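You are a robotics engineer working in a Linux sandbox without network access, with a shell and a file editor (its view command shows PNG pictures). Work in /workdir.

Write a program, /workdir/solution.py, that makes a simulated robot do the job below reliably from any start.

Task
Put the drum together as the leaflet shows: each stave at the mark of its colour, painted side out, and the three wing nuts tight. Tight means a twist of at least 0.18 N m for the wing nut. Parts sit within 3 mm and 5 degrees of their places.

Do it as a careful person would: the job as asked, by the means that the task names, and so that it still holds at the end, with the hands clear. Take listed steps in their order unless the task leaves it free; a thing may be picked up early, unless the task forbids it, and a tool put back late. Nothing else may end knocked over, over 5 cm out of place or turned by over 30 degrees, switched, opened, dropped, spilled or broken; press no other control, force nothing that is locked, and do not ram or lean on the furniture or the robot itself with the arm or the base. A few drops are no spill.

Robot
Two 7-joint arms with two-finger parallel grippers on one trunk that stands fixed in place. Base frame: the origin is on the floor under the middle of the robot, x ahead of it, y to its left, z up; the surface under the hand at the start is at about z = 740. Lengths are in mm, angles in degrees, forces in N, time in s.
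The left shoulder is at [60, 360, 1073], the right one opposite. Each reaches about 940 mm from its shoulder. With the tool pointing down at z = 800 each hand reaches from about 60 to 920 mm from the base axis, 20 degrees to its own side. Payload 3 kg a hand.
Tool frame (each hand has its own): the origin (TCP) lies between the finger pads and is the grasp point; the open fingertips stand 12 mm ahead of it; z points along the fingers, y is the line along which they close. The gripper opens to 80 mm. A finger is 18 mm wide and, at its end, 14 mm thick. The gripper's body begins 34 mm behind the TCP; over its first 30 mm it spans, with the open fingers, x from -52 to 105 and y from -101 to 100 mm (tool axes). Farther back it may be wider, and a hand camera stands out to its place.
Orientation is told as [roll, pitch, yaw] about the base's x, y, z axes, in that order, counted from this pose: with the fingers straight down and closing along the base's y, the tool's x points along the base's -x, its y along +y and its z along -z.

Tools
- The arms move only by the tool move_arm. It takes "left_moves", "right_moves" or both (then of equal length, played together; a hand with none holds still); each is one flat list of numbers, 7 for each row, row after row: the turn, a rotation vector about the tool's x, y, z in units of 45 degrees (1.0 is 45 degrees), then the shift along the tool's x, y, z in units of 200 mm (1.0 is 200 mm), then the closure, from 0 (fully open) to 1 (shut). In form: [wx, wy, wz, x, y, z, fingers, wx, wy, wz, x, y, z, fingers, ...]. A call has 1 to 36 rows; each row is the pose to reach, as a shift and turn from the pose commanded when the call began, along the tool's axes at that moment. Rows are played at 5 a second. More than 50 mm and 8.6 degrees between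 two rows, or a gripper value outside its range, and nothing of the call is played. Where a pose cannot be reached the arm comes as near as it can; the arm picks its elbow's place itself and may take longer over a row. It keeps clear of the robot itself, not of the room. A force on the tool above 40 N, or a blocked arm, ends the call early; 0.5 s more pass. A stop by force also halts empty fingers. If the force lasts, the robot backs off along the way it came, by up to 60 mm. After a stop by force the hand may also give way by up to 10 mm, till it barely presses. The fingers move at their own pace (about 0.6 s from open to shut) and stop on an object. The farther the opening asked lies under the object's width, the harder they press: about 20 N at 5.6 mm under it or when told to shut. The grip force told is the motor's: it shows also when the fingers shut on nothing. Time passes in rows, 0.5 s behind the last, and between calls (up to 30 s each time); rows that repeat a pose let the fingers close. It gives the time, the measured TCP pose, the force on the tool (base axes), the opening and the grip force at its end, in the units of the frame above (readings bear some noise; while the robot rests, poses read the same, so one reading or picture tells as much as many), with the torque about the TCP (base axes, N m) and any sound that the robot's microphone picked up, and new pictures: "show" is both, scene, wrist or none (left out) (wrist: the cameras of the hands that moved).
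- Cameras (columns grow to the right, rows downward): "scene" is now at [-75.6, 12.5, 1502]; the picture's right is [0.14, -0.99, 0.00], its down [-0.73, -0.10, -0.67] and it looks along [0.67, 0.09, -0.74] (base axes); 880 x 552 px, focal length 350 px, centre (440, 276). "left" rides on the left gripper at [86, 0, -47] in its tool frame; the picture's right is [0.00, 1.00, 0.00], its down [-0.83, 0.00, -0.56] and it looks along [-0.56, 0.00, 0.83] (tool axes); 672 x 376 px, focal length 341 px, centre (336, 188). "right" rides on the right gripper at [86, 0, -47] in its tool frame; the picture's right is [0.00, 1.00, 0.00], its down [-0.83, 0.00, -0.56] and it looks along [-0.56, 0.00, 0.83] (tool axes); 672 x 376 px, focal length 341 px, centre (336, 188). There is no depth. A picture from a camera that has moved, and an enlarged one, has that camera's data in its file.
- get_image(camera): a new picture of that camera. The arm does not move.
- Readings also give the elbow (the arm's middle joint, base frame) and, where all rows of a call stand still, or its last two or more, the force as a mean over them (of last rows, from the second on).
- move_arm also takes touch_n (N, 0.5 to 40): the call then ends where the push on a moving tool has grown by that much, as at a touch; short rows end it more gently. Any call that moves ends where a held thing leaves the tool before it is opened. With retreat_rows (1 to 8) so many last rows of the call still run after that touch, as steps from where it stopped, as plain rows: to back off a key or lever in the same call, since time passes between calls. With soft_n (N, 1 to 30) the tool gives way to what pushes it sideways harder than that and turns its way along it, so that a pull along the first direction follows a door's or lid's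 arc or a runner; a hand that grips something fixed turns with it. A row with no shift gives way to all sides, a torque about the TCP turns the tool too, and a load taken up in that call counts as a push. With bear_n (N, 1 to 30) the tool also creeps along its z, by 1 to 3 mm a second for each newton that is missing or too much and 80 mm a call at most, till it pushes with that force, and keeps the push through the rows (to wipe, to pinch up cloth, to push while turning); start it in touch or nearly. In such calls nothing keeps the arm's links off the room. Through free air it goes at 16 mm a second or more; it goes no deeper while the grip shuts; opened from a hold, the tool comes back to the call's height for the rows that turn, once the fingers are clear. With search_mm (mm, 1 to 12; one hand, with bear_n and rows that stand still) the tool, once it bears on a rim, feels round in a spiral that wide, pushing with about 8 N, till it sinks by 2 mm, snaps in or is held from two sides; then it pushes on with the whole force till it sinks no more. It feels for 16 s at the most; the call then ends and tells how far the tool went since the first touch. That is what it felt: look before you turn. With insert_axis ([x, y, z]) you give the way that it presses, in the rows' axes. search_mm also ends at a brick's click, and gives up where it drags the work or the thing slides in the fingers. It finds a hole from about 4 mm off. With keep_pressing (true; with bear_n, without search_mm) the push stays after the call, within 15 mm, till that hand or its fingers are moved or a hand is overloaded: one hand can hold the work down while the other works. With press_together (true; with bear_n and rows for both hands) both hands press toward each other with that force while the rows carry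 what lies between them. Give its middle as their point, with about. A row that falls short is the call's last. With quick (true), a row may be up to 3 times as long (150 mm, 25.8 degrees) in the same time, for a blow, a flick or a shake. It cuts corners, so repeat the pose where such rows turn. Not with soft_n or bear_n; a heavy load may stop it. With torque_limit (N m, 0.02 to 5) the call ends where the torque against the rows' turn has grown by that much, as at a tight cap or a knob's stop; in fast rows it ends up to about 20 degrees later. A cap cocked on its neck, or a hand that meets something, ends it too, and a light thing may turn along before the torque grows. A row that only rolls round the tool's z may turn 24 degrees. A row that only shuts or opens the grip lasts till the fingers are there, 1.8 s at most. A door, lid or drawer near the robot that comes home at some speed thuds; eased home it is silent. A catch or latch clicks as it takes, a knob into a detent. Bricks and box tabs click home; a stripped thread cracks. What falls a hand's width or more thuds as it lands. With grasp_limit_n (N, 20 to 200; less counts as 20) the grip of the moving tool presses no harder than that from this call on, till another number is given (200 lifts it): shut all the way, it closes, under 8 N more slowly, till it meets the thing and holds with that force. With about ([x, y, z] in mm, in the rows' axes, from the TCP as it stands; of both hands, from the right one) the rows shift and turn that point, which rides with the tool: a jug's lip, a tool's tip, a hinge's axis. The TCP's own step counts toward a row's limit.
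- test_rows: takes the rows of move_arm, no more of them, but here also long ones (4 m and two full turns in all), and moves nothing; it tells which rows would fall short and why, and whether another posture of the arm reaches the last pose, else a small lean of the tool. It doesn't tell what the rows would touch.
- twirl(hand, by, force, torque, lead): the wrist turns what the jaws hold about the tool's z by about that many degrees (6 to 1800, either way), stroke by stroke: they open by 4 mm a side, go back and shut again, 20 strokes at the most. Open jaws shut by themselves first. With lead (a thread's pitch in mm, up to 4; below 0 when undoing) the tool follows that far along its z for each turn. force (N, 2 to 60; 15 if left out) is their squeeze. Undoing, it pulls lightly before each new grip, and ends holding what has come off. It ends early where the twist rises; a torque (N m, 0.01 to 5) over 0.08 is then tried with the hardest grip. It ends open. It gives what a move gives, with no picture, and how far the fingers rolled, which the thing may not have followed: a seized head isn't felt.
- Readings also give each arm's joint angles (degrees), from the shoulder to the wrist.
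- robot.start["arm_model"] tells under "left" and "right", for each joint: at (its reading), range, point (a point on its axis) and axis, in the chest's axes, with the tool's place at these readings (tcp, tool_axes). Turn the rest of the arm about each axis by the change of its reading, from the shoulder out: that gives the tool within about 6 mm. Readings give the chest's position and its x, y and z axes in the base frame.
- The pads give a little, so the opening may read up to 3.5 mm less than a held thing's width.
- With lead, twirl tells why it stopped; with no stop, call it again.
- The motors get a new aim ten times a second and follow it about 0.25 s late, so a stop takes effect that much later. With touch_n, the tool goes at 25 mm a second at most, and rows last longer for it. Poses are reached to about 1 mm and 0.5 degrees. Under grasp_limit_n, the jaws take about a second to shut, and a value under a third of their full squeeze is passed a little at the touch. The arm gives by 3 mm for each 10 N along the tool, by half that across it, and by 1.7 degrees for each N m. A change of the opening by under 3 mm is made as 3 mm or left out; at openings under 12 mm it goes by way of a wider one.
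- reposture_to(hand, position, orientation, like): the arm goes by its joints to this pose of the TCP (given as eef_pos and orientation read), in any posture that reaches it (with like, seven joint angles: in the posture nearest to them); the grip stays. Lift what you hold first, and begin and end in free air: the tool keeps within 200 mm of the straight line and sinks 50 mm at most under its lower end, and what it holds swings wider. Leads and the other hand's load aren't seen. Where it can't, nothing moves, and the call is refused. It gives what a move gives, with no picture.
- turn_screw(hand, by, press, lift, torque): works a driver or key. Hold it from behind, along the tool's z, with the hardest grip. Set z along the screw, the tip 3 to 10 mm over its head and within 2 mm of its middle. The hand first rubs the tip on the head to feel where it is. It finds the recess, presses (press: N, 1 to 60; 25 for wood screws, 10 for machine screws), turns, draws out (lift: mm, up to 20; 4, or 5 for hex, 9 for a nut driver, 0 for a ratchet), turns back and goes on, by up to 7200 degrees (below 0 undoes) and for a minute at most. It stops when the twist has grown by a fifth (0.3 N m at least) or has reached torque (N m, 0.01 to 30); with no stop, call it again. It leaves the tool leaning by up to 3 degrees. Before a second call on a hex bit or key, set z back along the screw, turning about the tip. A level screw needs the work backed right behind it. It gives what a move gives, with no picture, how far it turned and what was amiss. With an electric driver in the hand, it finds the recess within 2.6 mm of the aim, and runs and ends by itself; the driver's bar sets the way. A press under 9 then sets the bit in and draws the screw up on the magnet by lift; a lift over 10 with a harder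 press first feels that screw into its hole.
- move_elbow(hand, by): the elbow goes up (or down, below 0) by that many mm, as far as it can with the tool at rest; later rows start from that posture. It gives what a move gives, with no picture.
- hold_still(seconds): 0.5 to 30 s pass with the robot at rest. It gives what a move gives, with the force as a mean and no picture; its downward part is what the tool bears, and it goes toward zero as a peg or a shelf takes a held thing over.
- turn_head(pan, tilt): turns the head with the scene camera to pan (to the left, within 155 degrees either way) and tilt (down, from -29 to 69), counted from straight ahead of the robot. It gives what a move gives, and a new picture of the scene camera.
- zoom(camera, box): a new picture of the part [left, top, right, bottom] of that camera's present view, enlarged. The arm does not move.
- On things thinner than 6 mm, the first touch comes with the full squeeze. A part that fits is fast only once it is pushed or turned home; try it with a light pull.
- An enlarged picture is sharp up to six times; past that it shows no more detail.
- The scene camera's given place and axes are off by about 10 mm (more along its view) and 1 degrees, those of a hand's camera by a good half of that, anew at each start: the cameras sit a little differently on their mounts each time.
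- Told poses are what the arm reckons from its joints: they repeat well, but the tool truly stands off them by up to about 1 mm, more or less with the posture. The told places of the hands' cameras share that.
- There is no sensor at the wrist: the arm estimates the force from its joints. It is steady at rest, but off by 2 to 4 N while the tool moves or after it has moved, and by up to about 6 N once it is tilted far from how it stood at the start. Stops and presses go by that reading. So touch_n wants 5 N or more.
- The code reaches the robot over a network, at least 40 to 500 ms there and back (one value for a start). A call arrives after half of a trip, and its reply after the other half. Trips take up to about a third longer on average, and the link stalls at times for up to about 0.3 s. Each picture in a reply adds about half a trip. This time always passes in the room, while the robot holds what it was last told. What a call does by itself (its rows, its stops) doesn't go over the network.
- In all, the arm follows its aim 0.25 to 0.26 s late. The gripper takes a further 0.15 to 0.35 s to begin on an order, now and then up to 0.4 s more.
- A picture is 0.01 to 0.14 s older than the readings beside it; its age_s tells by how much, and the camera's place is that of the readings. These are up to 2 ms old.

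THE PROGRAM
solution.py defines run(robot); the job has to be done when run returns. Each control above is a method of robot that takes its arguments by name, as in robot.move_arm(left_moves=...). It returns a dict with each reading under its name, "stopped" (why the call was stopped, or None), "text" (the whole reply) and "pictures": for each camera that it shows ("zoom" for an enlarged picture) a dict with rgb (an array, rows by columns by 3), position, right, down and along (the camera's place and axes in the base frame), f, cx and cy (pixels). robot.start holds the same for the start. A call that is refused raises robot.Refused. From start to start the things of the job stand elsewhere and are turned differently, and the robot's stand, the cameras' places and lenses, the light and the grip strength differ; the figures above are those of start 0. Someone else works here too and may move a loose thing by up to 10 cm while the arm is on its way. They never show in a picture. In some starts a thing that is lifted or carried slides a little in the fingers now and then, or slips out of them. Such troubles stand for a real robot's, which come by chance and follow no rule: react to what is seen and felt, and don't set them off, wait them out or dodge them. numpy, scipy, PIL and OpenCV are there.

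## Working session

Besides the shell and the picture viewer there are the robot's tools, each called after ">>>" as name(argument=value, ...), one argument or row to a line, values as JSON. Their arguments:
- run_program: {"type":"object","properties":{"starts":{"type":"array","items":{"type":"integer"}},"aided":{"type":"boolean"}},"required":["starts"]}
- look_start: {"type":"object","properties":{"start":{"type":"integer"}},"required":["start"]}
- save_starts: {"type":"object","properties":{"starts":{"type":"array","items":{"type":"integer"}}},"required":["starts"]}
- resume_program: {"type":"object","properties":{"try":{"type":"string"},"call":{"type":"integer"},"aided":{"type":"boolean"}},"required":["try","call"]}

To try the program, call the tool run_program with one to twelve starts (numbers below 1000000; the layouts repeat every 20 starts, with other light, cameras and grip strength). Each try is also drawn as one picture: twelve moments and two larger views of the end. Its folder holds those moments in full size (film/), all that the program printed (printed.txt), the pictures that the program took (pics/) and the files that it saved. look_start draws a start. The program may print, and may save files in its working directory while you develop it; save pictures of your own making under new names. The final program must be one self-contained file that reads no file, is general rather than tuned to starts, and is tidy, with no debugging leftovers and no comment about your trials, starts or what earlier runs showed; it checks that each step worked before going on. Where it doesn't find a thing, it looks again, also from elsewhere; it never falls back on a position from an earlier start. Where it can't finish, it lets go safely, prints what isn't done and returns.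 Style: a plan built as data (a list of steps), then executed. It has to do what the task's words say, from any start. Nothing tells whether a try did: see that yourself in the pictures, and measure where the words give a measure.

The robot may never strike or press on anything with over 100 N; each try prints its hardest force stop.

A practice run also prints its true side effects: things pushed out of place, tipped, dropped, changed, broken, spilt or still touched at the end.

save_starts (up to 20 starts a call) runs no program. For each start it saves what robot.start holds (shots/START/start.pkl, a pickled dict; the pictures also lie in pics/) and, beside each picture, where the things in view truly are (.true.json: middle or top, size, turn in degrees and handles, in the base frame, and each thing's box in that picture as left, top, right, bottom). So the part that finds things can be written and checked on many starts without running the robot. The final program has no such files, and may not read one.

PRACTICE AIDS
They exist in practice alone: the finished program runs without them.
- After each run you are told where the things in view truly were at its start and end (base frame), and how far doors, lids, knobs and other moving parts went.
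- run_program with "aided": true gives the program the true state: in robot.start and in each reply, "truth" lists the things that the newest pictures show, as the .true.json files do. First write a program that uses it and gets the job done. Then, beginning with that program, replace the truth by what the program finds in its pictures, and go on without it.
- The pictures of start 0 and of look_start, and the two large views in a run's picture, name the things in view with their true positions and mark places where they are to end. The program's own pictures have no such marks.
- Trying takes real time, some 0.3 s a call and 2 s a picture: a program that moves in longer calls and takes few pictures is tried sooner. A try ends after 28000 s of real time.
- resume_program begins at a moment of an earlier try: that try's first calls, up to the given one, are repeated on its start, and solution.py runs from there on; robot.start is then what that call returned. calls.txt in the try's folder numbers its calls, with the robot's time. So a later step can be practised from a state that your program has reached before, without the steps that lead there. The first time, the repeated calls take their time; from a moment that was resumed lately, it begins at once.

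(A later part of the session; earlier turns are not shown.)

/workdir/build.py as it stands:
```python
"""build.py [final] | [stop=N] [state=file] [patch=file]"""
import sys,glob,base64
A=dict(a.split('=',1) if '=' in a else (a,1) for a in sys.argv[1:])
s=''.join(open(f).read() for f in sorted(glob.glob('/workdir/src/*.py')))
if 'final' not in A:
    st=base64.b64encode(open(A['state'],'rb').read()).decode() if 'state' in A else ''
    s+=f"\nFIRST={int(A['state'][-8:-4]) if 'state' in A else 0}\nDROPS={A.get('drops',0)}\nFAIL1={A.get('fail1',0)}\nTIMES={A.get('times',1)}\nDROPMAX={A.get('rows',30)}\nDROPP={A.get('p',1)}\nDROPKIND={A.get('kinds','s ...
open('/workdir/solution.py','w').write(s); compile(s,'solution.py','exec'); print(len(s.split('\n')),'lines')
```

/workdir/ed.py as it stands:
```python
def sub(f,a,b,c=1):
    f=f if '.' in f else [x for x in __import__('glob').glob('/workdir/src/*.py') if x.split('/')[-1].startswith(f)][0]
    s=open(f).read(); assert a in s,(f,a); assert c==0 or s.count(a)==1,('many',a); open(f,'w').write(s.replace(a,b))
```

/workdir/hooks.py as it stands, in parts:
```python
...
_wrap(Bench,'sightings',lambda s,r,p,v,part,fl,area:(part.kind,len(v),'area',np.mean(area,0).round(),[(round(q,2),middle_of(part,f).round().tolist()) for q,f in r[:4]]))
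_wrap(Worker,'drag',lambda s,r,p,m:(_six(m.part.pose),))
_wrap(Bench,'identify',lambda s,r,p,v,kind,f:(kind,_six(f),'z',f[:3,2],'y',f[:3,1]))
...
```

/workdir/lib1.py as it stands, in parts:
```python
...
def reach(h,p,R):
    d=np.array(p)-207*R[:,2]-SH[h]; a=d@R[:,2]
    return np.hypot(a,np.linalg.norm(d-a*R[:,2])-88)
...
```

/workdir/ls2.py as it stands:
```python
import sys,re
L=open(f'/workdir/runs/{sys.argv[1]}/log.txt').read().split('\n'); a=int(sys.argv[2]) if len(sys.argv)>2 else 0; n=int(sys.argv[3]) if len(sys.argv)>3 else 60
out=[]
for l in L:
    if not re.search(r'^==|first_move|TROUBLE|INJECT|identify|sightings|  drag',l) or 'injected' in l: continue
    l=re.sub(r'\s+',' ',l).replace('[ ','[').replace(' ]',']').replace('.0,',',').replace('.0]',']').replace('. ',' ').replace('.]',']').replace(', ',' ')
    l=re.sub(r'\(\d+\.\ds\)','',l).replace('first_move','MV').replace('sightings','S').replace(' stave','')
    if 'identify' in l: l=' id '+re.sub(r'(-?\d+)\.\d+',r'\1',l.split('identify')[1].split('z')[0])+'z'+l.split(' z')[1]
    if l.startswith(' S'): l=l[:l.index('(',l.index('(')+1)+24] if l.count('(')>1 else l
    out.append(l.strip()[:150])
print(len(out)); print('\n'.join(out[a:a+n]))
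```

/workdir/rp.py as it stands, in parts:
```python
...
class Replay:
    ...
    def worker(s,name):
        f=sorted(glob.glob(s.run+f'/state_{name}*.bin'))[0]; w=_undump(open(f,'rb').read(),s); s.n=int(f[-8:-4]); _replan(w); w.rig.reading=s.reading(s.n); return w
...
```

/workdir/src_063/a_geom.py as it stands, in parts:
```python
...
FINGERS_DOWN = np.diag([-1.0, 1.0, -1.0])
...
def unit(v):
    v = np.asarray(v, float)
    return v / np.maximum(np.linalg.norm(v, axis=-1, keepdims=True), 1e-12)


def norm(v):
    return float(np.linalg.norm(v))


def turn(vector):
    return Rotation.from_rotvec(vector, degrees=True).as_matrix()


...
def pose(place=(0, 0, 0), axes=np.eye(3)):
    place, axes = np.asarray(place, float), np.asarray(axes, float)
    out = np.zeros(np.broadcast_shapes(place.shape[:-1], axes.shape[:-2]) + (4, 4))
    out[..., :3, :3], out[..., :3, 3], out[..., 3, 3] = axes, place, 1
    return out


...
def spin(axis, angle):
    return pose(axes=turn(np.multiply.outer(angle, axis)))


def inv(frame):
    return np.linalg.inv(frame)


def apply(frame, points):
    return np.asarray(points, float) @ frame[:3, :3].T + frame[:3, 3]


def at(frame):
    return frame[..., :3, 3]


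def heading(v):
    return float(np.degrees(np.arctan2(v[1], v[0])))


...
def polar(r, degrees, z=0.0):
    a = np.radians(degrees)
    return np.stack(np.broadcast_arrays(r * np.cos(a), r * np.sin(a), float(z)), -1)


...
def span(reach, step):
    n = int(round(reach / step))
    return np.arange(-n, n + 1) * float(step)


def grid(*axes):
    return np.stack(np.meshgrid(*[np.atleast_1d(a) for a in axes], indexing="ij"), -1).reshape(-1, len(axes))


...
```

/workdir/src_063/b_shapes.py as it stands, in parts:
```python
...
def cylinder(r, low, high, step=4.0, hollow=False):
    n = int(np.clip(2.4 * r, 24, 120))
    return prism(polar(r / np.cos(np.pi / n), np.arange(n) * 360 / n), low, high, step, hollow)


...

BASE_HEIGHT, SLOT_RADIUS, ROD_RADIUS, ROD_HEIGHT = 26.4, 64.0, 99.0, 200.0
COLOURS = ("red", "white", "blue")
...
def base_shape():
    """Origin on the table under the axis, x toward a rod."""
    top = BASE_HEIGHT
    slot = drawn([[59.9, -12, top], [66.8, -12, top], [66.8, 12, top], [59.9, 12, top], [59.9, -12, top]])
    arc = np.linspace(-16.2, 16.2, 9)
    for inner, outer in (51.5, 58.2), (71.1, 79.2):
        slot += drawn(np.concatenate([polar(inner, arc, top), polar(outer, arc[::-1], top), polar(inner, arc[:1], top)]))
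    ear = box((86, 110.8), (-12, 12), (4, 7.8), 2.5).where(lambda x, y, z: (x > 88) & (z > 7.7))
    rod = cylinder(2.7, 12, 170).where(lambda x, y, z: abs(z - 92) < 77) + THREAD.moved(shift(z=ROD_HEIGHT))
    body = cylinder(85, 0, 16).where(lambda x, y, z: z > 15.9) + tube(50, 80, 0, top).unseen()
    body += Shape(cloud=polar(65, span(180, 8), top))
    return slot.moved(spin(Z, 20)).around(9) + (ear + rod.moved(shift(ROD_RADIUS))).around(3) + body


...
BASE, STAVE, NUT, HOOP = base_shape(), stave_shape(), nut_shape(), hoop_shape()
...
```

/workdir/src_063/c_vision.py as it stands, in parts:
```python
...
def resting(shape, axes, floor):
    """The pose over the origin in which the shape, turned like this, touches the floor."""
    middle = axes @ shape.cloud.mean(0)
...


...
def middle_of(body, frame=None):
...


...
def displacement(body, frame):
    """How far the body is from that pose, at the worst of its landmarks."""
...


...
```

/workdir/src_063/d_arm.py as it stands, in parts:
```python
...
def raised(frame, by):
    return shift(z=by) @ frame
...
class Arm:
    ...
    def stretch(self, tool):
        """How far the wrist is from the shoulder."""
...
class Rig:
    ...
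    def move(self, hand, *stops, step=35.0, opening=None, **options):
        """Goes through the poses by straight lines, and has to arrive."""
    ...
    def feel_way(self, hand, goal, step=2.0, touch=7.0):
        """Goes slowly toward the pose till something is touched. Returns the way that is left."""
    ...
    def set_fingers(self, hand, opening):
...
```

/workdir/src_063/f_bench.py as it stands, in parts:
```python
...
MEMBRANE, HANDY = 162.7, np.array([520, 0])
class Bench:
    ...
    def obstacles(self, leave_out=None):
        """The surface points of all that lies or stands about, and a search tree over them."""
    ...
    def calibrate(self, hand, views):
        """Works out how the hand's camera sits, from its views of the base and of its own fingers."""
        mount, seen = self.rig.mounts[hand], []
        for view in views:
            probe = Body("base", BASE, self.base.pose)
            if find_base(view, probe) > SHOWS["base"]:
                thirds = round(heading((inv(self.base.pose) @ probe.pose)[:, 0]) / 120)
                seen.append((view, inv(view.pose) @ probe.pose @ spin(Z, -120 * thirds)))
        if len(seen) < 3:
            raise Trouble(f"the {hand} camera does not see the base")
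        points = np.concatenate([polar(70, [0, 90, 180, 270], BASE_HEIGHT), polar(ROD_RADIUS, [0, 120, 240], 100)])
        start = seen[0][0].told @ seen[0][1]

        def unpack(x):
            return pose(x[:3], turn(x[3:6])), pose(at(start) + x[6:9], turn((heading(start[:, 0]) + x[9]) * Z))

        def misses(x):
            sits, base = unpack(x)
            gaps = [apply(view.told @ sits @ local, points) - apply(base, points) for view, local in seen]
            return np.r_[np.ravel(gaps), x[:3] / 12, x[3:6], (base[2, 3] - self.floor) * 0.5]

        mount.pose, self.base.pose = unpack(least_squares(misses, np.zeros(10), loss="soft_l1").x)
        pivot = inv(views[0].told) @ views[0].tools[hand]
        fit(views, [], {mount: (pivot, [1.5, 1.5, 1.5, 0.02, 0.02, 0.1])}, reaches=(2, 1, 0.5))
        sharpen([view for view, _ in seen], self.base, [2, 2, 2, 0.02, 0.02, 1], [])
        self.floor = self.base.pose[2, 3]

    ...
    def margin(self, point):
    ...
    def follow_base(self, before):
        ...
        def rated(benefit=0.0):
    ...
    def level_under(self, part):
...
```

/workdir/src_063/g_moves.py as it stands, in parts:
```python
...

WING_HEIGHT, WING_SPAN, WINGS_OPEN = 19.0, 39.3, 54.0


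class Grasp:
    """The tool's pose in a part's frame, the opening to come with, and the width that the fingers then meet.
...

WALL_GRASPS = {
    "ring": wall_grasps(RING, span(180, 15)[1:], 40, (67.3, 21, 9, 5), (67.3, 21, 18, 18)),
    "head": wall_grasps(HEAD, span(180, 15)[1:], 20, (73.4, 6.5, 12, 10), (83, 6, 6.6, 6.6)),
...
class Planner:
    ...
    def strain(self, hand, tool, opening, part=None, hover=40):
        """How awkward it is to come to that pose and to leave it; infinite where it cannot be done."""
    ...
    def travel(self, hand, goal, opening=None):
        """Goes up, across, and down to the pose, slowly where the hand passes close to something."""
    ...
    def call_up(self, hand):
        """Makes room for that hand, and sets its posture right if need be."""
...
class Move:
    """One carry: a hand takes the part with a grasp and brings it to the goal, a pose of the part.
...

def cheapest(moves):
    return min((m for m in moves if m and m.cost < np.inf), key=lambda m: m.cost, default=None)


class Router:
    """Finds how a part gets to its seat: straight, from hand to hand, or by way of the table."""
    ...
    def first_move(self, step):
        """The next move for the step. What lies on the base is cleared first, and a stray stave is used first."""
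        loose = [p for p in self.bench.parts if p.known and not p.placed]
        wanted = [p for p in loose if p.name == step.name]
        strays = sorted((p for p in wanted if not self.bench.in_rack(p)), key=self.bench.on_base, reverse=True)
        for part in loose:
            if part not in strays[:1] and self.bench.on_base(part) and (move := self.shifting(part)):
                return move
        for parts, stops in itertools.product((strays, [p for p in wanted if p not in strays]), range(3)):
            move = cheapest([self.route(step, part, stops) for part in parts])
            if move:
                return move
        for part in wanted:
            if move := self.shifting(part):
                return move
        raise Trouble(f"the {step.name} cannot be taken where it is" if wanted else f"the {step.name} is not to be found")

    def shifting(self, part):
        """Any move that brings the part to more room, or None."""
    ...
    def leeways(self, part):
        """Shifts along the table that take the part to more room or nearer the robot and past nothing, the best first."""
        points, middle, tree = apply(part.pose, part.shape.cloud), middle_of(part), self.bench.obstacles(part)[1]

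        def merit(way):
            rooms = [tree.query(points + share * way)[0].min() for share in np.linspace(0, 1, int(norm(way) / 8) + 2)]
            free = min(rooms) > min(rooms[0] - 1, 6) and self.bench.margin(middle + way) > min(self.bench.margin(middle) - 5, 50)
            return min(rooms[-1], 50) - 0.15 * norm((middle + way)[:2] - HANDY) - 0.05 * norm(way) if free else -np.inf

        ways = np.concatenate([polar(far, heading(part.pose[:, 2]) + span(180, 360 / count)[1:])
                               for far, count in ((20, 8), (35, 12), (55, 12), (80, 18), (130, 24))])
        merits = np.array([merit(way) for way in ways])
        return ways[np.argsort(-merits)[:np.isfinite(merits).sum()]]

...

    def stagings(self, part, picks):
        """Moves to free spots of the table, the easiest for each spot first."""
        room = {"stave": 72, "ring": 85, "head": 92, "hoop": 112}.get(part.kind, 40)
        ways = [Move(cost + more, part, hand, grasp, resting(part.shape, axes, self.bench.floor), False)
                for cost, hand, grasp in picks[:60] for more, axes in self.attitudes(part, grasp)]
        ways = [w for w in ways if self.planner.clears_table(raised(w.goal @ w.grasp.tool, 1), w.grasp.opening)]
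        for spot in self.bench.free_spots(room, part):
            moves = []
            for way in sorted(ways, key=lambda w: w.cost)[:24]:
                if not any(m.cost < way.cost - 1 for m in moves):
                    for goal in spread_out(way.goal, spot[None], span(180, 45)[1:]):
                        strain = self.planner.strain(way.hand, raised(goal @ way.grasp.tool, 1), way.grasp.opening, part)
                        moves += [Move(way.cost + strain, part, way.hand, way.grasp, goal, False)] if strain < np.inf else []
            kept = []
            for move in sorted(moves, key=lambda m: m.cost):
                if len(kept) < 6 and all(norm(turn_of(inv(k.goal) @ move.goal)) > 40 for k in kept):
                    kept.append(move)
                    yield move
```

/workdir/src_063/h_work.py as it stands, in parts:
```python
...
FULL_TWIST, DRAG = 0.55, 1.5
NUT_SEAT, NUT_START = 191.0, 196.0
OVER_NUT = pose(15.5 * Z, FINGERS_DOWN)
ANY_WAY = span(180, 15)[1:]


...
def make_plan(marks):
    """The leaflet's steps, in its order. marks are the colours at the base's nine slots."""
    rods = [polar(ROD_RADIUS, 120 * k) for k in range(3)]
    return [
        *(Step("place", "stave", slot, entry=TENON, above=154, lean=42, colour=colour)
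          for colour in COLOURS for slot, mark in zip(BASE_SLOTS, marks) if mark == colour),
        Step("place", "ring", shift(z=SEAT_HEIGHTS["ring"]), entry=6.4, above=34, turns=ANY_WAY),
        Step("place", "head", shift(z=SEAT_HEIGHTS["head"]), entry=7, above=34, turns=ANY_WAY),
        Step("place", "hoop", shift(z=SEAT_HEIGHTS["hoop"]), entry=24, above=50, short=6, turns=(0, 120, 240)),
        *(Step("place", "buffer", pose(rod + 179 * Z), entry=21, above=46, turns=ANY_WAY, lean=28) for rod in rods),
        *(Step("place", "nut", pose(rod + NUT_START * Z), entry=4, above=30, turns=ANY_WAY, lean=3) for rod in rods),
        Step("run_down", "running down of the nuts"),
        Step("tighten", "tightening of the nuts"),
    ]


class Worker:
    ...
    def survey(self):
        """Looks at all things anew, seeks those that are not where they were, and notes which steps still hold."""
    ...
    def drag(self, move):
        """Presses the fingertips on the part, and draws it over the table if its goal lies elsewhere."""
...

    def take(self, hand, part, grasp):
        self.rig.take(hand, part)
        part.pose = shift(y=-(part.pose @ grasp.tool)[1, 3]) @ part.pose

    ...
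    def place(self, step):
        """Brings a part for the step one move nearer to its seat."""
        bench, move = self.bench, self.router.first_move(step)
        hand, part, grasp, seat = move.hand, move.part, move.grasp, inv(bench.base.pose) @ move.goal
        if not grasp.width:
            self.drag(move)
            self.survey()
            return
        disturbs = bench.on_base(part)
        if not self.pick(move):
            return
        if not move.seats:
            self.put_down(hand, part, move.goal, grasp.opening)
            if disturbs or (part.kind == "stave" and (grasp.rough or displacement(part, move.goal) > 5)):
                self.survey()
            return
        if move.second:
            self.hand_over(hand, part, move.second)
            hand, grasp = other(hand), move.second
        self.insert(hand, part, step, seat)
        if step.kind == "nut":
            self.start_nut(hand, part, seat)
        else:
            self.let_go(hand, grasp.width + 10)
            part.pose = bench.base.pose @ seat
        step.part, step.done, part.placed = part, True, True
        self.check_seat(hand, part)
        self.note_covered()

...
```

```bash
cd /workdir && cat > e1.py <<'E'
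from ed import sub
sub('h_','''NUT_SEAT, NUT_START = 191.0, 196.0
OVER_NUT = pose(15.5 * Z, FINGERS_DOWN)
ANY_WAY = span(180, 15)[1:]
''','''NUT_SEAT, NUT_START = 191.0, 196.0
''')
sub('g_','''WING_HEIGHT, WING_SPAN, WINGS_OPEN = 19.0, 39.3, 54.0
''','''WING_SPAN, WINGS_OPEN = 39.3, 54.0
OVER_NUT = pose(15.5 * Z, FINGERS_DOWN)
ANY_WAY = span(180, 15)[1:]
''')
sub('g_','''WALL_GRASPS = {
''','''def trail(base, rod, way):
    """The poses of a base that is drawn along by the rod at that bearing, with its far edge trailing on the table."""
    start, tail, out = apply(base, polar(ROD_RADIUS, rod)), apply(base, polar(-BASE_RADIUS, rod)), []
    for front in start + np.linspace(0 * way, way, int(norm(way) / 8) + 2):
        ahead = unit(front - tail)
        tail = front - (ROD_RADIUS + BASE_RADIUS) * ahead
        out.append(pose(front - ROD_RADIUS * ahead, turn((heading(ahead) - rod) * Z)))
    return out


WALL_GRASPS = {
''')
sub('b_','BASE_HEIGHT, SLOT_RADIUS, ROD_RADIUS, ROD_HEIGHT = 26.4, 64.0, 99.0, 200.0','BASE_RADIUS, BASE_HEIGHT, SLOT_RADIUS, ROD_RADIUS, ROD_HEIGHT = 85.0, 26.4, 64.0, 99.0, 200.0\nRODS = (0, 120, 240)')
sub('b_','cylinder(85, 0, 16)','cylinder(BASE_RADIUS, 0, 16)')
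sub('g_','''            if move := self.shifting(part):
                return move
        raise''','''            if move := self.shifting(part) or self.towing(part):
                return move
        raise''')
sub('g_','''        points, middle, tree = apply(part.pose, part.shape.cloud), middle_of(part), self.bench.obstacles(part)[1]

        def merit(way):
            rooms = [tree.query(points + share * way)[0].min() for share in np.linspace(0, 1, int(norm(way) / 8) + 2)]
            free = min(rooms) > min(rooms[0] - 1, 6) and self.bench.margin(middle + way) > min(self.bench.margin(middle) - 5, 50)
            return min(rooms[-1], 50) - 0.15 * norm((middle + way)[:2] - HANDY) - 0.05 * norm(way) if free else -np.inf
''','''        points, middle, cloud = apply(part.pose, part.shape.cloud), middle_of(part), self.bench.obstacles(part)[0]
        tree = cKDTree(cloud[cloud[:, 2] > self.bench.level_under(part) + 3])

        def merit(way):
            room = room_after(tree, points + np.linspace(0 * way, way, int(norm(way) / 8) + 2)[:, None])
            if self.bench.margin(middle + way) < min(self.bench.margin(middle) - 5, 50):
                return -np.inf
            return min(room, 50) - 0.15 * norm((middle + way)[:2] - HANDY) - 0.05 * norm(way)
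''')
sub('g_','''def cheapest(moves):''','''def room_after(tree, clouds):
    """How far the last of a thing's clouds along a way is from the tree's points; minus infinity if the way leads into them."""
    gaps = tree.query(clouds, distance_upper_bound=100)[0]
    rooms, touching = gaps.min(1), (gaps < 4).sum(1)
    return rooms[-1] if rooms.min() > min(rooms[0] - 1, 6) and touching.max() <= touching[0] + 2 else -np.inf


def cheapest(moves):''')
sub('g_','''    def stagings(self, part, picks):''','''    def towing(self, part):
        """The move that best draws the drum away from a part beside it, by a rod's top or the nut on it; or None."""
        bench, base, moves = self.bench, self.bench.base, []
        own = cKDTree(apply(part.pose, part.shape.cloud))
        others = cKDTree(np.concatenate([apply(b.pose, b.shape.cloud) for b in bench.bodies if b is not base and not b.placed]))
        foot = BASE.cloud[BASE.cloud[:, 2] < BASE_HEIGHT + 1]
        now = room_after(own, [apply(base.pose, foot)])
        for rod, aside, far in grid(RODS, span(100, 20), [45, 65, 85, 110]) if now < 60 else []:
            way = polar(far, heading(base.pose[:, 0]) + rod + aside)
            frames = trail(base.pose, rod, way)
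            clouds, end = [apply(frame, foot) for frame in frames], frames[-1]
            room = min(room_after(own, clouds), 70)
            if room > now + 12 and room_after(others, clouds) > 0 and self.workable(end):
                cost = 0.1 * far + 0.05 * norm(at(end)[:2] - HANDY) - room
                moves += [Move(cost + more, base, hand, grasp, end, False) for more, hand, grasp in self.handle(rod, way)]
        return cheapest(moves)

    def workable(self, base):
        """Whether a base in that pose stands well on the table, with its rods in easy reach."""
        tools = pose(apply(base, polar(ROD_RADIUS, RODS, ROD_HEIGHT + 50)), FINGERS_DOWN)
        return self.bench.margin(at(base)) > min(self.bench.margin(at(self.bench.base.pose)) - 5, 120) \\
            and all(min(arm.stretch(tool) for arm in self.rig.arms.values()) < 680 for tool in tools)

    def handle(self, rod, way):
        """The easiest (cost, hand, grasp), if any, that holds the base by that rod and can go the way."""
        base = self.bench.base
        top = pose(polar(ROD_RADIUS, rod, ROD_HEIGHT - 11))
        nuts = [inv(base.pose) @ p.pose for p in self.bench.parts if p.kind == "nut" and p.placed]
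        frames = [nut @ spin(Z, [0, 180]) for nut in nuts if norm(at(nut) - at(top)) < 20] + [top @ spin(Z, ANY_WAY[::2])]
        picks = self.planner.rated(base, [Grasp(frame @ OVER_NUT, WINGS_OPEN, 6) for frame in frames[0]])
        return [(cost, hand, grasp) for cost, hand, grasp in picks
                if self.planner.strain(hand, pose(way + 60 * Z) @ base.pose @ grasp.tool, WINGS_OPEN) < np.inf][:1]

    def stagings(self, part, picks):''')
sub('h_','''    def take(self, hand, part, grasp):''','''    def tow(self, move):
        """Takes the drum by a rod, lifts that side a little and draws it over the table."""
        rig, bench, hand, before = self.rig, self.bench, move.hand, move.part.pose
        tool = before @ move.grasp.tool
        self.planner.call_up(hand)
        self.planner.travel(hand, raised(tool, 26), move.grasp.opening)
        if rig.feel_way(hand, tool, 4) < 3 and rig.set_fingers(hand, 0) > 3:
            rig.feel_way(hand, raised(tool, 3), 1, 15)
            if rig.feel_way(hand, pose(at(move.goal @ move.grasp.tool) + 3 * Z, tool[:3, :3]), 4, 12) < 20:
                bench.base.pose = move.goal
                bench.follow_base(before)
            rig.feel_way(hand, raised(rig.tool(hand), -4), 1, 12)
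        rig.set_fingers(hand, move.grasp.opening)
        rig.move(hand, raised(rig.tool(hand), 38), step=12)

    def take(self, hand, part, grasp):''')
sub('h_','''        if not grasp.width:
            self.drag(move)
            self.survey()
            return
''','''        if part is bench.base or not grasp.width:
            (self.tow if grasp.width else self.drag)(move)
            self.survey()
            return
''')
sub('h_','rods = [polar(ROD_RADIUS, 120 * k) for k in range(3)]','rods = polar(ROD_RADIUS, RODS)')
sub('h_','turns=(0, 120, 240))','turns=RODS)')
sub('f_','polar(ROD_RADIUS, [0, 120, 240], 100)','polar(ROD_RADIUS, RODS, 100)')
E
python e1.py && grep -n "WING_HEIGHT" src/*.py | head; python build.py && cat > t81.py <<'E'
from rp import *
import time, io, contextlib
R=Replay(sys.argv[1]); w=R.worker(sys.argv[2]); N=int(sys.argv[3])
nut=[p for p in w.bench.parts if not p.placed][0]
step=[s for s in w.plan if not s.done][0]
b0=w.bench.base.pose
def setbase(p):
    b=w.bench.base.pose; w.bench.base.pose=p; w.bench.follow_base(b)
def outcome(depth=0):
    t=time.time()
    try:
        g=Router.first_move.__globals__; old=g['say']; g['say']=lambda *a:None
        m=w.router.first_move(step); r='seat' if m.seats else 'stage' if m.grasp.width else 'drag %.0f'%displacement(nut,m.goal) 
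        if m.part is w.bench.base:
            d=inv(w.bench.base.pose)@m.goal
            r='tow %s turn %.0f'%((at(m.goal)-at(w.bench.base.pose))[:2].round(),heading(d[:,0])); setbase(m.goal)
            if depth<2: r+=' (%.0fs) > '%(time.time()-t)+outcome(depth+1)
            return r
    except Trouble: r='NONE'
    return r
print('actual',outcome()); setbase(b0)
rng=np.random.default_rng(1); tree=w.bench.obstacles(nut)[1]; c=at(w.bench.base.pose)
for i in range(N):
    b=rng.uniform(-180,180); h=rng.uniform(-180,180); up=rng.random()<0.2
    axes=turn(h*Z)@(np.eye(3) if up else turn((90+29*(nut.kind=='nut'))*Y))
    r0=resting(nut.shape,axes,w.bench.floor)
    for r in np.arange(135,80,-1.):
        p=pose((c+polar(r,b))*[1,1,0])@r0
        if tree.query(apply(p,nut.shape.cloud))[0].min()<3: break
    nut.pose=p
    print(round(b),'up' if up else 'ly',round(r),outcome(),flush=True); setbase(b0)
E
timeout 560 python t81.py 063_start158 17_0780 20
```

```text
2874 lines
actual tow [-72.  79.] turn 9 (5s) > drag 0
4 up 121 tow [-55. -62.] turn -7 (13s) > stage
162 ly 110 drag 96
118 ly 132 tow [-42. -74.] turn -0 (12s) > stage
-170 ly 108 tow [52. 23.] turn 11 (6s) > stage
-61 ly 103 tow [-55.  61.] turn 7 (6s) > stage
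-17 ly 110 tow [-61.  43.] turn 14 (4s) > drag 156
-107 ly 114 tow [-55.  61.] turn 7 (6s) > stage
-79 ly 105 tow [-55.  61.] turn 7 (7s) > stage
166 ly 107 tow [52. 23.] turn 11 (6s) > stage
-80 ly 100 tow [-55.  61.] turn 7 (6s) > stage
6 ly 131 tow [-41. -47.] turn -6 (13s) > stage
100 ly 102 tow [-42. -74.] turn -0 (13s) > stage
-166 ly 100 tow [52. 23.] turn 11 (7s) > stage
-158 ly 106 tow [52. 23.] turn 11 (6s) > stage
33 ly 110 drag 24
3 ly 125 tow [-55. -62.] turn -7 (13s) > stage
-127 ly 135 drag 66
103 ly 113 tow [-55. -62.] turn -7 (13s) > stage
-111 ly 125 tow [-72.  79.] turn 9 (8s) > stage
130 ly 124 tow [-55. -95.] turn -0 (13s) > stage
```

```bash
cd /workdir && sed -i "s/^_wrap(Worker,'drag',/_wrap(Worker,'tow',lambda s,r,p,m:(_six(m.part.pose),))\n_wrap(Worker,'drag',/" hooks.py && python build.py state=runs/063_start158/state_17_0780.bin
```

```text
2875 lines
```

>>> resume_program(
  try="runs/063_start158",
  call=780,
)

```text
start 158: the program ran to its end; ended at 2920 s after 680 calls; force stops 0; side effects: none; picture: runs/065_start158/film.png
truly, at the start (base frame, mm): drum base middle [644.0, 105.0, 840.0], turned -90.0 degrees; red stave middle [657.0, 426.0, 814.0], turned -92.0 degrees; white stave middle [700.0, 346.0, 814.0], turned -92.0 degrees; blue stave middle [742.0, 267.0, 814.0], turned -92.0 degrees; red stave middle [697.0, 269.0, 814.0], turned -92.0 degrees; white stave middle [749.0, 422.0, 814.0], turned -92.0 degrees; blue stave middle [654.0, 348.0, 814.0], turned -92.0 degrees; red stave middle [746.0, 345.0, 814.0], turned -92.0 degrees; white stave middle [651.0, 271.0, 814.0], turned -92.0 degrees; blue stave middle [703.0, 424.0, 814.0], turned -92.0 degrees; bearing ring middle [533.0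, -101.0, 750.0], turned -87.0 degrees; drum head middle [725.0, -100.0, 751.0], turned -90.0 degrees; tension hoop middle [544.0, 366.0, 748.0], turned -60.0 degrees; buffer middle [535.0, -237.0, 746.0], turned -145.0 degrees; buffer middle [437.0, -247.0, 746.0], turned -148.0 degrees; buffer middle [486.0, -223.0, 746.0], turned 33.0 degrees
truly, at the end (base frame, mm): drum base middle [558.0, 174.0, 840.0], turned -99.0 degrees; white stave middle [489.0, 142.0, 820.0], turned -59.0 degrees; blue stave middle [502.0, 224.0, 820.0], turned -138.0 degrees; red stave middle [568.0, 116.0, 820.0], turned 22.0 degrees; blue stave middle [524.0, 115.0, 820.0], turned -18.0 degrees; red stave middle [481.0, 185.0, 820.0], turned -99.0 degrees; white stave middle [543.0, 240.0, 820.0], turned -178.0 degrees; bearing ring middle [546.0, 175.0, 889.0], turned -81.0 degrees; drum head middle [545.0, 177.0, 905.0], turned -144.0 degrees; tension hoop middle [557.0, 175.0, 911.0], turned -99.0 degrees; buffer middle [482.0, 98.0, 925.0], turned -173.0 degrees; buffer middle [509.0, 269.0, 925.0], turned -107.0 degrees; buffer middle [642.0, 161.0, 925.0], turned 168.0 degrees; wing nut middle [643.0, 161.0, 943.0], turned 151.0 degrees; wing nut middle [483.0, 98.0, 943.0], turned 96.0 degrees; wing nut middle [508.0, 268.0, 943.0], turned 111.0 degrees
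the nut slipped from the fingers
the nut is not where it was
[]
```

```bash
cd /workdir && python ls2.py 065_start158 0 40 | cut -c1-200; grep -n "tow" -B14 runs/065_start158/log.txt | head -30 | cut -c1-170; cat runs/065_start158/printed.txt | tail -3
```

```text
61
== step 17 nut call 780 t 1597.7
MV base [631 106 740 -0 0 0] -49.1 left grasp [-49 86 211 0 -0 -40] ('stage' [559 186 740 0 0 9])
== survey call 788 t 1621.9
S nut 3 area [557 185] [(0.49 [603 17 749]) (0.18 [386 114 749]) (0.
id  nut [599 8 749 -40 87 68] z [0.36 0.93 0.02] y [-0.88 0.34 0.32]
MV nut [599 9 749 -41 88 68] 0.78 left grasp [-8 3 20 -155 26 71] ('stage' [599 9 749 -41 88 68])
drag [599.4 8.74 749.2 -40.74 87.51 68.11]
== survey call 800 t 1656.5
S nut 3 area [557 185] [(0.45 [601 12 749]) (0.12 [313 -14 754])]
id  nut [598 4 753 -68 100 43] z [0.31 0.84 -0.45] y [-0.93 0.35 0.02]
MV nut [598 5 753 -69 101 44] 8.88 right grasp [-8 0 14 -1 -126 -1] ('stage' [492 -97 753 -70 102 42])
MV nut [492 -97 753 -70 102 42] 6.35 left grasp [-10 0 12 -127 1 127] ('stage' [500 -88 744 45 10 -148])
MV nut [488 -101 748 -61 69 35] 0.03 right grasp [-7 -2 27 15 -90 15] ('stage' [488 -101 748 -61 69 35])
drag [488.23 -101.31 748.4 -61.13 69.48 35.2]
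== survey call 838 t 1789.9
S nut 3 area [557 185] [(0.18 [363 57 756])]
S nut 3 area [557 185] []
S nut 3 area [699 348] []
S nut 3 area [492 -93] [(0.51 [494 -91 749])]
id  nut [490 -97 752 -62 103 39] z [0.4 0.79 -0.45] y [-0.89 0.46 0.01]
MV nut [490 -98 753 -63 104 39] 6.47 left grasp [-9 0 13 -125 1 129] ('stage' [500 -88 744 47 7 -155])
!! TROUBLE the nut slipped from the fingers
== survey call 869 t 1875.2
S nut 3 area [557 185] [(0.17 [364 57 755])]
S nut 3 area [557 185] []
S nut 3 area [699 348] []
S nut 3 area [497 -93] [(0.57 [438 -127 750]) (0.57 [438 -127 750])]
id  nut [447 -124 750 117 0 -105] z [-0.96 -0.28 -0.07] y [0.25 -0.93 0.27]
== step 17 nut call 883 t 1910.3
MV nut [447 -125 750 118 0 -106] 0.06 right grasp [-7 2 27 -123 17 115] ('stage' [447 -125 750 118 0 -106])
drag [447.1 -124.53 750.25 117.6 0.08 -105.9]
== survey call 886 t 1926.8
S nut 3 area [557 185] [(0.19 [367 64 747])]
S nut 3 area [557 185] []
S nut 3 area [699 348] []
S nut 3 area [438 -127] [(0.55 [437 -129 749]) (0.54 [438 -129 750])]
id  nut [445 -126 753 147 17 -87] z [-0.85 -0.21 -0.48] y [0.24 -0.97 0.01]
MV nut [445 -127 754 148 17 -88] 8.09 right grasp [-6 0 12 -154 1 92] ('stage' [493 -82 753 77 98 -45])
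MV nut [493 -82 753 77 98 -45] 4.63 right grasp [-10 0 12 -127 1 127] ('stage' [500 -89 744 49 6 -159])
!! TROUBLE the nut is not where it was
1-== step 17 nut call 780 t 1597.7
2-  first_move base [631. 106. 740.  -0.   0.   0.] -49.1 left grasp [-49.  86. 211.   0.  -0. -40.] ('stage', [559.0, 186.0, 740.0, 0.0, 0.0, 9.0])  (4.6s)
3-  # 781 l 14  t 1605.7 [581.4, 192.2, 977.1] [0.2, 0.0, -40.4] F [0.5, 0.2, -0.1] M [-0.09, 0.1, 0.01] w 54.0 0.1 
4-  # 782 l 7 {'touch_n': 7.0} t 1607.7 [581.6, 191.9, 950.6] [0.2, 0.0, -40.4] F [0.6, 1.2, 1.3] M [-0.13, -0.01, 0.26] w 54.0 0.0 
5-  # 783 l 2  t 1609.5 [581.3, 191.1, 949.4] [0.2, -0.3, -40.5] F [2.7, -3.2, 1.1] M [0.08, 0.0, 0.24] w 39.2 22.6 
6-  # 784 l 5 {'touch_n': 15} t 1611.1 [581.6, 193.3, 949.8] [0.1, 0.2, -40.0] F [2.4, -1.9, -4.7] M [0.19, -0.11, 0.11] w 39.2 22.9 
7-  # 785 l 28 {'touch_n': 12} t 1617.2 [497.5, 262.2, 956.2] [-0.3, -0.1, -40.1] F [4.4, -3.4, -0.7] M [0.07, -0.05, 0.1] w 39.2 23.1 
8-  # 786 l 4 {'touch_n': 12} t 1618.6 [497.5, 262.2, 956.2] [-0.2, -0.1, -40.1] F [3.6, -3.3, 4.1] M [0.09, 0.04, 0.12] w 39.2 22.7 
9-  # 787 l 2  t 1620.3 [497.5, 262.2, 956.2] [-0.2, 0.0, -40.1] F [1.5, 0.4, 1.1] M [0.07, 0.03, 0.11] w 54.4 0.0 
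10-  # 788 l 5  t 1621.9 [496.2, 262.6, 991.8] [-0.2, 0.0, -40.1] F [1.2, 0.9, -0.2] M [-0.07, 0.11, 0.03] w 54.4 0.1 
11:  tow [558.98 185.56 739.57   0.     0.     8.93] (0.1s)
the nut slipped from the fingers
the nut is not where it was
[]
```

```bash
cd /workdir && python ls2.py 065_start158 40 30 | cut -c1-200; grep -n "first_move nut" runs/065_start158/log.txt | cut -c1-60; awk '/first_move nut \[ *492/{f=1} f{print; n++} n>24{exit}' runs/065_start158/log.txt | cut -c1-190
```

```text
61
== survey call 920 t 2009.0
S nut 3 area [557 185] [(0.19 [363 58 755])]
S nut 3 area [557 185] []
S nut 3 area [699 348] []
S nut 3 area [495 -90] [(0.49 [497 -85 748])]
id  nut [494 -76 748 49 84 -69] z [0.25 -0.97 0] y [0.94 0.24 -0.25]
== step 17 nut call 937 t 2049.0
MV nut [495 -76 748 50 84 -69] 0.03 right grasp [-7 -2 28 120 15 -120] ('stage' [495 -76 748 50 84 -69])
drag [494.67 -76 748.2 49.97 84.19 -69.1]
== survey call 940 t 2066.0
S nut 3 area [557 185] [(0.23 [369 64 749])]
S nut 3 area [557 185] []
S nut 3 area [699 348] []
S nut 4 area [369 64] []
S nut 3 area [497 -85] [(0.62 [497 -87 749])]
id  nut [494 -78 753 75 98 -46] z [0.22 -0.86 -0.47] y [0.97 0.26 -0.01]
MV nut [495 -79 753 75 98 -46] 5.5 right grasp [-9 -0 12 125 1 -128] ('stage' [500 -89 744 49 7 -159])
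MV nut [495 -90 740 -0 -0 -166] 0.53 right grasp [0 0 19 -0 -0 -180] seat
MV nut [502 -89 740 0 0 -166] 0.53 right grasp [0 -0 19 -0 -0 180] seat
== step 18 running down of the nuts call 1006 t 2199.2
== step 19 tightening of the nuts call 1188 t 2504.1
29:  first_move nut [599.   9. 749. -41.  88.  68.] 0.78 lef
49:  first_move nut [598.   5. 753. -69. 101.  44.] 8.88 rig
68:  first_move nut [492. -97. 753. -70. 102.  42.] 6.35 lef
74:  first_move nut [ 488. -101.  748.  -61.   69.   35.] 0.
107:  first_move nut [490. -98. 753. -63. 104.  39.] 6.47 le
146:  first_move nut [ 447. -125.  750.  118.    0. -106.] 0
176:  first_move nut [ 445. -127.  754.  148.   17.  -88.] 8
192:  first_move nut [493. -82. 753.  77.  98. -45.] 4.63 ri
222:  first_move nut [495. -76. 748.  50.  84. -69.] 0.03 ri
255:  first_move nut [495. -79. 753.  75.  98. -46.] 5.5 rig
271:  first_move nut [ 495.  -90.  740.   -0.   -0. -166.] 0
274:  first_move nut [ 502.  -89.  740.    0.    0. -166.] 0
  first_move nut [492. -97. 753. -70. 102.  42.] 6.35 left grasp [ -10.    0.   12. -127.    1.  127.] ('stage', [500.0, -88.0, 744.0, 45.0, 10.0, -148.0])  (0.7s)
  # 828 r 24  t 1740.4 [380.5, -600.9, 1098.4] [0.1, 0.1, -0.2] F [0.1, 1.1, -0.8] M [0.0, 0.31, 0.15] w 54.4 0.3 
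  # 829 l 19  t 1745.3 [503.9, -65.7, 1100.6] [-0.3, -29.0, -110.2] F [1.4, 0.4, 1.5] M [0.05, 0.13, -0.11] w 54.0 0.0 
  # 830 l 36 {'touch_n': 10} t 1753.1 [505.2, -66.2, 921.8] [0.1, -28.8, -110.4] F [0.8, 0.7, 0.3] M [-0.13, 0.09, -0.05] w 54.0 0.1 
  # 831 l 27 {'touch_n': 10} t 1759.0 [505.3, -66.1, 788.7] [0.1, -28.8, -110.4] F [1.5, -0.2, 0.5] M [0.12, 0.23, -0.02] w 54.0 0.1 
  spot nut 0.16 at [501.37 -90.33 752.94] moved [ 9.1   7.09 -0.02] [-0.74 -1.3  23.44] (0.1s)
  first_move nut [ 488. -101.  748.  -61.   69.   35.] 0.03 right grasp [ -7.  -2.  27.  15. -90.  15.] ('stage', [488.0, -101.0, 748.0, -61.0, 69.0, 35.0])  (1.0s)
  # 833 l 36 {'touch_n': 10} t 1768.8 [504.9, -65.8, 966.3] [0.2, -28.8, -110.3] F [1.5, 0.8, -0.1] M [-0.07, 0.16, -0.18] w 54.0 0.0 
  # 834 l 27 {'touch_n': 10} t 1774.7 [505.5, -65.1, 1099.3] [0.1, -28.8, -110.3] F [1.4, -0.1, -0.2] M [-0.01, 0.19, -0.16] w 54.0 0.0 
  # 835 l 20  t 1779.3 [378.2, 599.8, 1097.8] [-0.2, -0.1, 0.0] F [0.7, -0.6, 0.7] M [-0.05, 0.04, 0.0] w 54.0 0.1 
  # 836 r 24  t 1785.2 [499.0, -75.4, 781.4] [0.1, 0.1, 64.2] F [1.4, -0.5, -0.6] M [0.18, 0.19, 0.02] w 22.3 0.1 
  # 837 r 16 {'touch_n': 6} t 1788.4 [500.6, -76.6, 759.1] [0.1, 0.1, 64.1] F [2.1, 0.4, 0.3] M [0.08, 0.22, 0.14] w 22.3 0.1 ["stopped in row 13 (right hand): the force on the tool changed 
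  # 838 r 5  t 1789.9 [499.9, -76.8, 783.9] [0.1, 0.1, 64.1] F [0.3, 0.8, -3.4] M [-0.08, 0.12, 0.02] w 22.3 0.0 
  drag [ 488.23 -101.31  748.4   -61.13   69.48   35.2 ] (0.1s)
== survey call 838 t 1789.9
  # 839 r 24  t 1795.3 [377.2, -600.7, 1098.4] [0.2, -0.3, 0.0] F [1.2, 0.9, -1.9] M [0.01, 0.29, 0.1] w 22.3 0.0 
  track_base [557.07 184.91 739.57  -0.    -0.     7.6 ] sup [0.69] scene off [ 0.  0. -0. -0.  0. -0.] (0.3s)
  track_rack [698.75 348.02 739.2   -0.12   0.09  87.6 ] [698.75 348.02 739.2   -0.12   0.09  87.6 ] (0.5s)
  # 844 l 16  t 1800.6 [548.8, 273.1, 989.0] [-0.1, 0.2, -84.5] F [1.5, 0.8, 0.2] M [-0.05, 0.26, 0.13] w 79.9 0.1 
  # 846 l 20  t 1805.3 [495.3, 122.0, 989.5] [-0.1, 0.0, 45.6] F [1.3, -0.2, 1.5] M [0.01, 0.14, 0.09] w 79.9 0.0 
  review ['nut'] (0.0s)
  sightings nut 3 area [557. 185.] [(0.18, [363.0, 57.0, 756.0])] (5.5s)
  sightings nut 3 area [557. 185.] [] (1.4s)
  sightings nut 3 area [699. 348.] [] (1.1s)
  find_missing [('nut', None)] (8.0s)
```

```bash
cd /workdir && sed -n 107,120p runs/065_start158/log.txt | cut -c1-250; echo; sed -n 176,192p runs/065_start158/log.txt | cut -c1-200; echo;  grep -n "slipped" -B4 runs/063_start159/log.txt | cut -c1-230 | head -24
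```

```text
  first_move nut [490. -98. 753. -63. 104.  39.] 6.47 left grasp [  -9.    0.   13. -125.    1.  129.] ('stage', [500.0, -88.0, 744.0, 47.0, 7.0, -155.0])  (0.7s)
  # 856 r 19  t 1842.2 [378.9, -600.7, 1099.8] [0.2, 0.3, -0.2] F [0.5, 1.3, -1.2] M [-0.18, 0.12, -0.09] w 79.9 0.0 
  # 857 r 1  t 1842.9 [379.0, -600.6, 1099.8] [0.2, 0.3, -0.2] F [0.3, 1.4, -1.2] M [-0.18, 0.11, -0.06] w 79.9 0.1 
  # 859 r 6  t 1846.0 [380.0, -599.8, 1100.6] [0.1, 0.1, 0.5] F [2.3, -0.2, -1.2] M [0.11, 0.24, 0.2] w 79.9 0.1 
  # 860 l 19  t 1850.8 [505.0, -68.1, 1098.2] [0.0, -28.9, -116.9] F [0.2, 0.9, 0.1] M [-0.06, 0.14, -0.05] w 54.0 0.0 
  # 861 l 36 {'touch_n': 10} t 1858.6 [505.4, -67.6, 919.1] [0.0, -28.9, -117.0] F [1.2, 0.7, 0.7] M [-0.03, 0.23, -0.03] w 54.0 0.1 
  # 862 l 26 {'touch_n': 10} t 1864.3 [505.3, -67.7, 789.5] [0.0, -28.9, -117.0] F [1.0, -0.2, 2.6] M [0.15, 0.06, 0.0] w 54.0 0.0 
  spot nut 0.7 at [490.58 -99.09 752.66] moved [ 0.12 -1.12 -0.3 ] [-0.83 -0.38  1.55] (0.1s)
  # 864 l 2  t 1865.5 [502.2, -74.0, 778.2] [0.0, -28.9, -116.0] F [1.0, -0.1, 1.2] M [0.08, 0.23, -0.03] w 54.0 0.1 
  # 865 l 7 {'touch_n': 7.0} t 1867.4 [497.8, -84.6, 757.7] [0.0, -28.9, -115.5] F [0.5, 0.4, -0.1] M [-0.09, 0.12, -0.04] w 54.0 0.0 
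  # 866 l 7 {'touch_n': 5} t 1869.0 [497.9, -84.6, 755.1] [-0.1, -29.6, -115.4] F [1.0, 0.8, 0.6] M [-0.12, 0.12, 0.0] w 54.0 0.1 ["stopped in row 5 (left hand): the force on the tool changed by as much as was asked; the commanded pose now lies on th
  # 867 l 2  t 1870.8 [498.0, -84.6, 755.1] [-0.1, -29.5, -115.4] F [0.8, 0.9, 0.7] M [-0.13, 0.11, 0.03] w 38.9 22.9 
  # 868 l 5 {'touch_n': 14} t 1872.4 [497.5, -84.6, 779.2] [-0.2, -29.5, -115.4] F [1.9, 0.5, 0.0] M [-0.01, 0.29, -0.27] w 38.9 22.9 
  # 869 l 25  t 1875.2 [499.3, -86.8, 806.2] [-38.1, 2.5, -51.5] F [0.5, 0.5, 0.6] M [0.02, -0.03, 0.03] w 25.9 0.1 ['stopped in row 12 (left hand): the held thing left the tool; the commanded pose is now the measured one']

  first_move nut [ 445. -127.  754.  148.   17.  -88.] 8.09 right grasp [  -6.    0.   12. -154.    1.   92.] ('stage', [493.0, -82.0, 753.0, 77.0, 98.0, -45.0])  (9.3s)
  # 904 r 13  t 1985.2 [431.8, -129.9, 790.7] [0.1, 0.1, 14.0] F [1.2, 2.7, -1.1] M [-0.17, -0.02, 0.07] w 54.0 0.0 
  spot nut 0.68 at [ 444.37 -127.05  752.81] moved [-0.74 -0.15 -0.87] [-1.34  0.22 -0.4 ] (0.1s)
  # 906 r 2  t 1986.3 [430.8, -131.0, 777.9] [0.1, 0.1, 13.9] F [0.2, 1.6, -1.6] M [-0.04, 0.01, 0.11] w 54.0 0.0 
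  # 907 r 6 {'touch_n': 7.0} t 1988.0 [432.2, -130.1, 754.9] [0.1, 0.1, 14.4] F [0.5, 1.4, -1.6] M [-0.03, 0.05, 0.24] w 54.0 0.0 
  # 908 r 7 {'touch_n': 5} t 1989.8 [430.7, -130.1, 752.5] [0.0, -0.4, 14.4] F [-0.7, 0.9, -1.8] M [0.09, -0.04, 0.22] w 54.0 0.1 ["stopped in row 6 (right hand): the force on the tool changed by as m
  # 909 r 2  t 1991.3 [430.7, -130.2, 752.6] [-0.3, -0.3, 14.4] F [2.5, 2.5, -1.1] M [-0.04, 0.4, 0.12] w 39.2 23.0 
  # 910 r 5 {'touch_n': 14} t 1992.8 [431.0, -129.5, 776.2] [-0.3, -0.3, 14.4] F [2.0, -0.1, -1.9] M [0.12, 0.24, -0.08] w 39.2 22.7 
  # 911 r 5  t 1994.5 [491.7, -94.9, 796.0] [-0.3, -0.3, 14.4] F [2.0, 0.0, -1.6] M [-0.12, 0.11, 0.09] w 39.2 22.7 
  # 912 r 15  t 1998.1 [496.6, -96.7, 777.6] [0.9, -1.1, 104.8] F [1.3, 0.8, -1.6] M [0.08, 0.29, 0.08] w 39.2 23.2 
  track_held 0.84 [0.75] moved [-1.11 -0.29 -0.55 -1.61  1.63 -0.06] (0.2s)
  # 914 r 5 {'touch_n': 7.0} t 1999.9 [496.8, -96.2, 758.9] [-0.4, -2.8, 104.8] F [0.3, 2.6, 0.7] M [-0.24, 0.11, 0.15] w 39.2 23.1 
  # 915 r 11 {'touch_n': 5} t 2002.5 [496.5, -96.6, 753.2] [-0.8, -2.7, 104.8] F [1.6, 1.1, -1.2] M [-0.04, 0.27, 0.27] w 39.2 23.0 ["stopped in row 10 (right hand): the force on the tool changed by a
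  # 916 r 2  t 2003.5 [496.7, -96.9, 754.1] [-0.9, -2.7, 104.7] F [0.9, 1.0, -1.1] M [0.02, 0.15, 0.17] w 39.2 23.1 
  # 917 r 2  t 2004.8 [496.8, -96.9, 754.1] [-0.9, -2.7, 104.7] F [0.9, 0.9, -1.0] M [0.02, 0.15, 0.17] w 54.4 0.0 
  # 918 r 5  t 2006.3 [496.3, -99.2, 792.2] [-0.9, -2.7, 104.7] F [1.6, 0.5, -2.2] M [-0.04, 0.17, -0.08] w 54.4 0.0 
  first_move nut [493. -82. 753.  77.  98. -45.] 4.63 right grasp [ -10.    0.   12. -127.    1.  127.] ('stage', [500.0, -89.0, 744.0, 49.0, 6.0, -159.0])  (0.7s)

910-  # 762 r 7 {'touch_n': 7.0} t 1704.9 [680.2, -309.2, 758.3] [0.3, -0.1, -17.6] F [-0.7, 1.0, 2.1] M [-0.02, 0.12, 0.0] w 54.2 0.1 
911-  # 763 r 2  t 1706.6 [680.3, -309.2, 758.5] [0.3, -0.1, -17.6] F [-0.4, 1.0, 1.6] M [-0.04, 0.14, -0.01] w 39.3 24.8 
912-  # 764 r 5 {'touch_n': 14} t 1708.5 [680.0, -309.1, 782.7] [0.3, -0.1, -17.6] F [-0.3, 0.1, 0.4] M [0.18, 0.09, 0.0] w 39.3 24.9 
913-  # 765 r 8  t 1710.2 [643.8, -245.8, 802.2] [0.2, -0.3, -17.7] F [-0.7, 0.2, 1.0] M [0.19, 0.08, -0.02] w 0.0 18.0 ['stopped in row 4 (right hand): the held thing left the tool; the commanded pose is now the measured one']
914:!! TROUBLE the nut slipped from the fingers
--
1041-  # 863 r 2  t 1965.1 [409.4, -162.3, 759.3] [0.3, 0.2, 103.1] F [-0.7, 1.5, 1.0] M [0.0, 0.05, 0.06] w 39.3 25.1 
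1042-  # 864 r 5 {'touch_n': 14} t 1966.9 [408.8, -162.2, 783.2] [0.3, 0.2, 103.1] F [-0.3, 0.7, 0.8] M [0.13, 0.07, -0.11] w 39.3 24.9 
1043-  # 865 r 6  t 1969.1 [528.8, -162.5, 803.0] [0.3, 0.2, 103.1] F [-1.1, 0.4, 0.2] M [0.1, 0.06, -0.06] w 39.3 25.0 
1044-  # 866 r 23  t 1972.7 [530.1, -25.2, 985.5] [0.0, -0.1, 151.3] F [-0.6, 0.2, 2.2] M [0.17, -0.05, 0.08] w 0.0 18.9 ['heard: thud', 'stopped in row 14 (right hand): the held thing left the tool; the commanded pose is now the 
1045:!! TROUBLE the nut slipped from the fingers
--
1150-  # 948 r 7 {'touch_n': 7.0} t 2166.7 [649.9, -201.4, 758.6] [-0.1, -0.1, 125.8] F [-0.2, -0.1, 0.4] M [0.32, 0.06, 0.03] w 53.9 0.1 
1151-  # 949 r 2  t 2168.9 [649.7, -201.2, 758.8] [-0.1, -0.1, 125.8] F [-0.1, 0.2, 0.7] M [0.27, 0.06, 0.01] w 39.3 24.9 
1152-  # 950 r 5 {'touch_n': 14} t 2170.9 [649.8, -200.9, 782.9] [-0.1, -0.1, 125.8] F [-1.1, 0.0, 0.6] M [0.18, -0.01, -0.13] w 39.3 24.6 
1153-  # 951 r 6  t 2173.0 [545.5, -140.1, 803.5] [-0.1, 0.2, 125.8] F [-1.0, 1.4, 0.5] M [0.03, 0.0, -0.09] w 29.3 0.1 ['stopped in row 6 (right hand): the held thing left the tool; the commanded pose is now the measured one']
1154:!! TROUBLE the nut slipped from the fingers
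```

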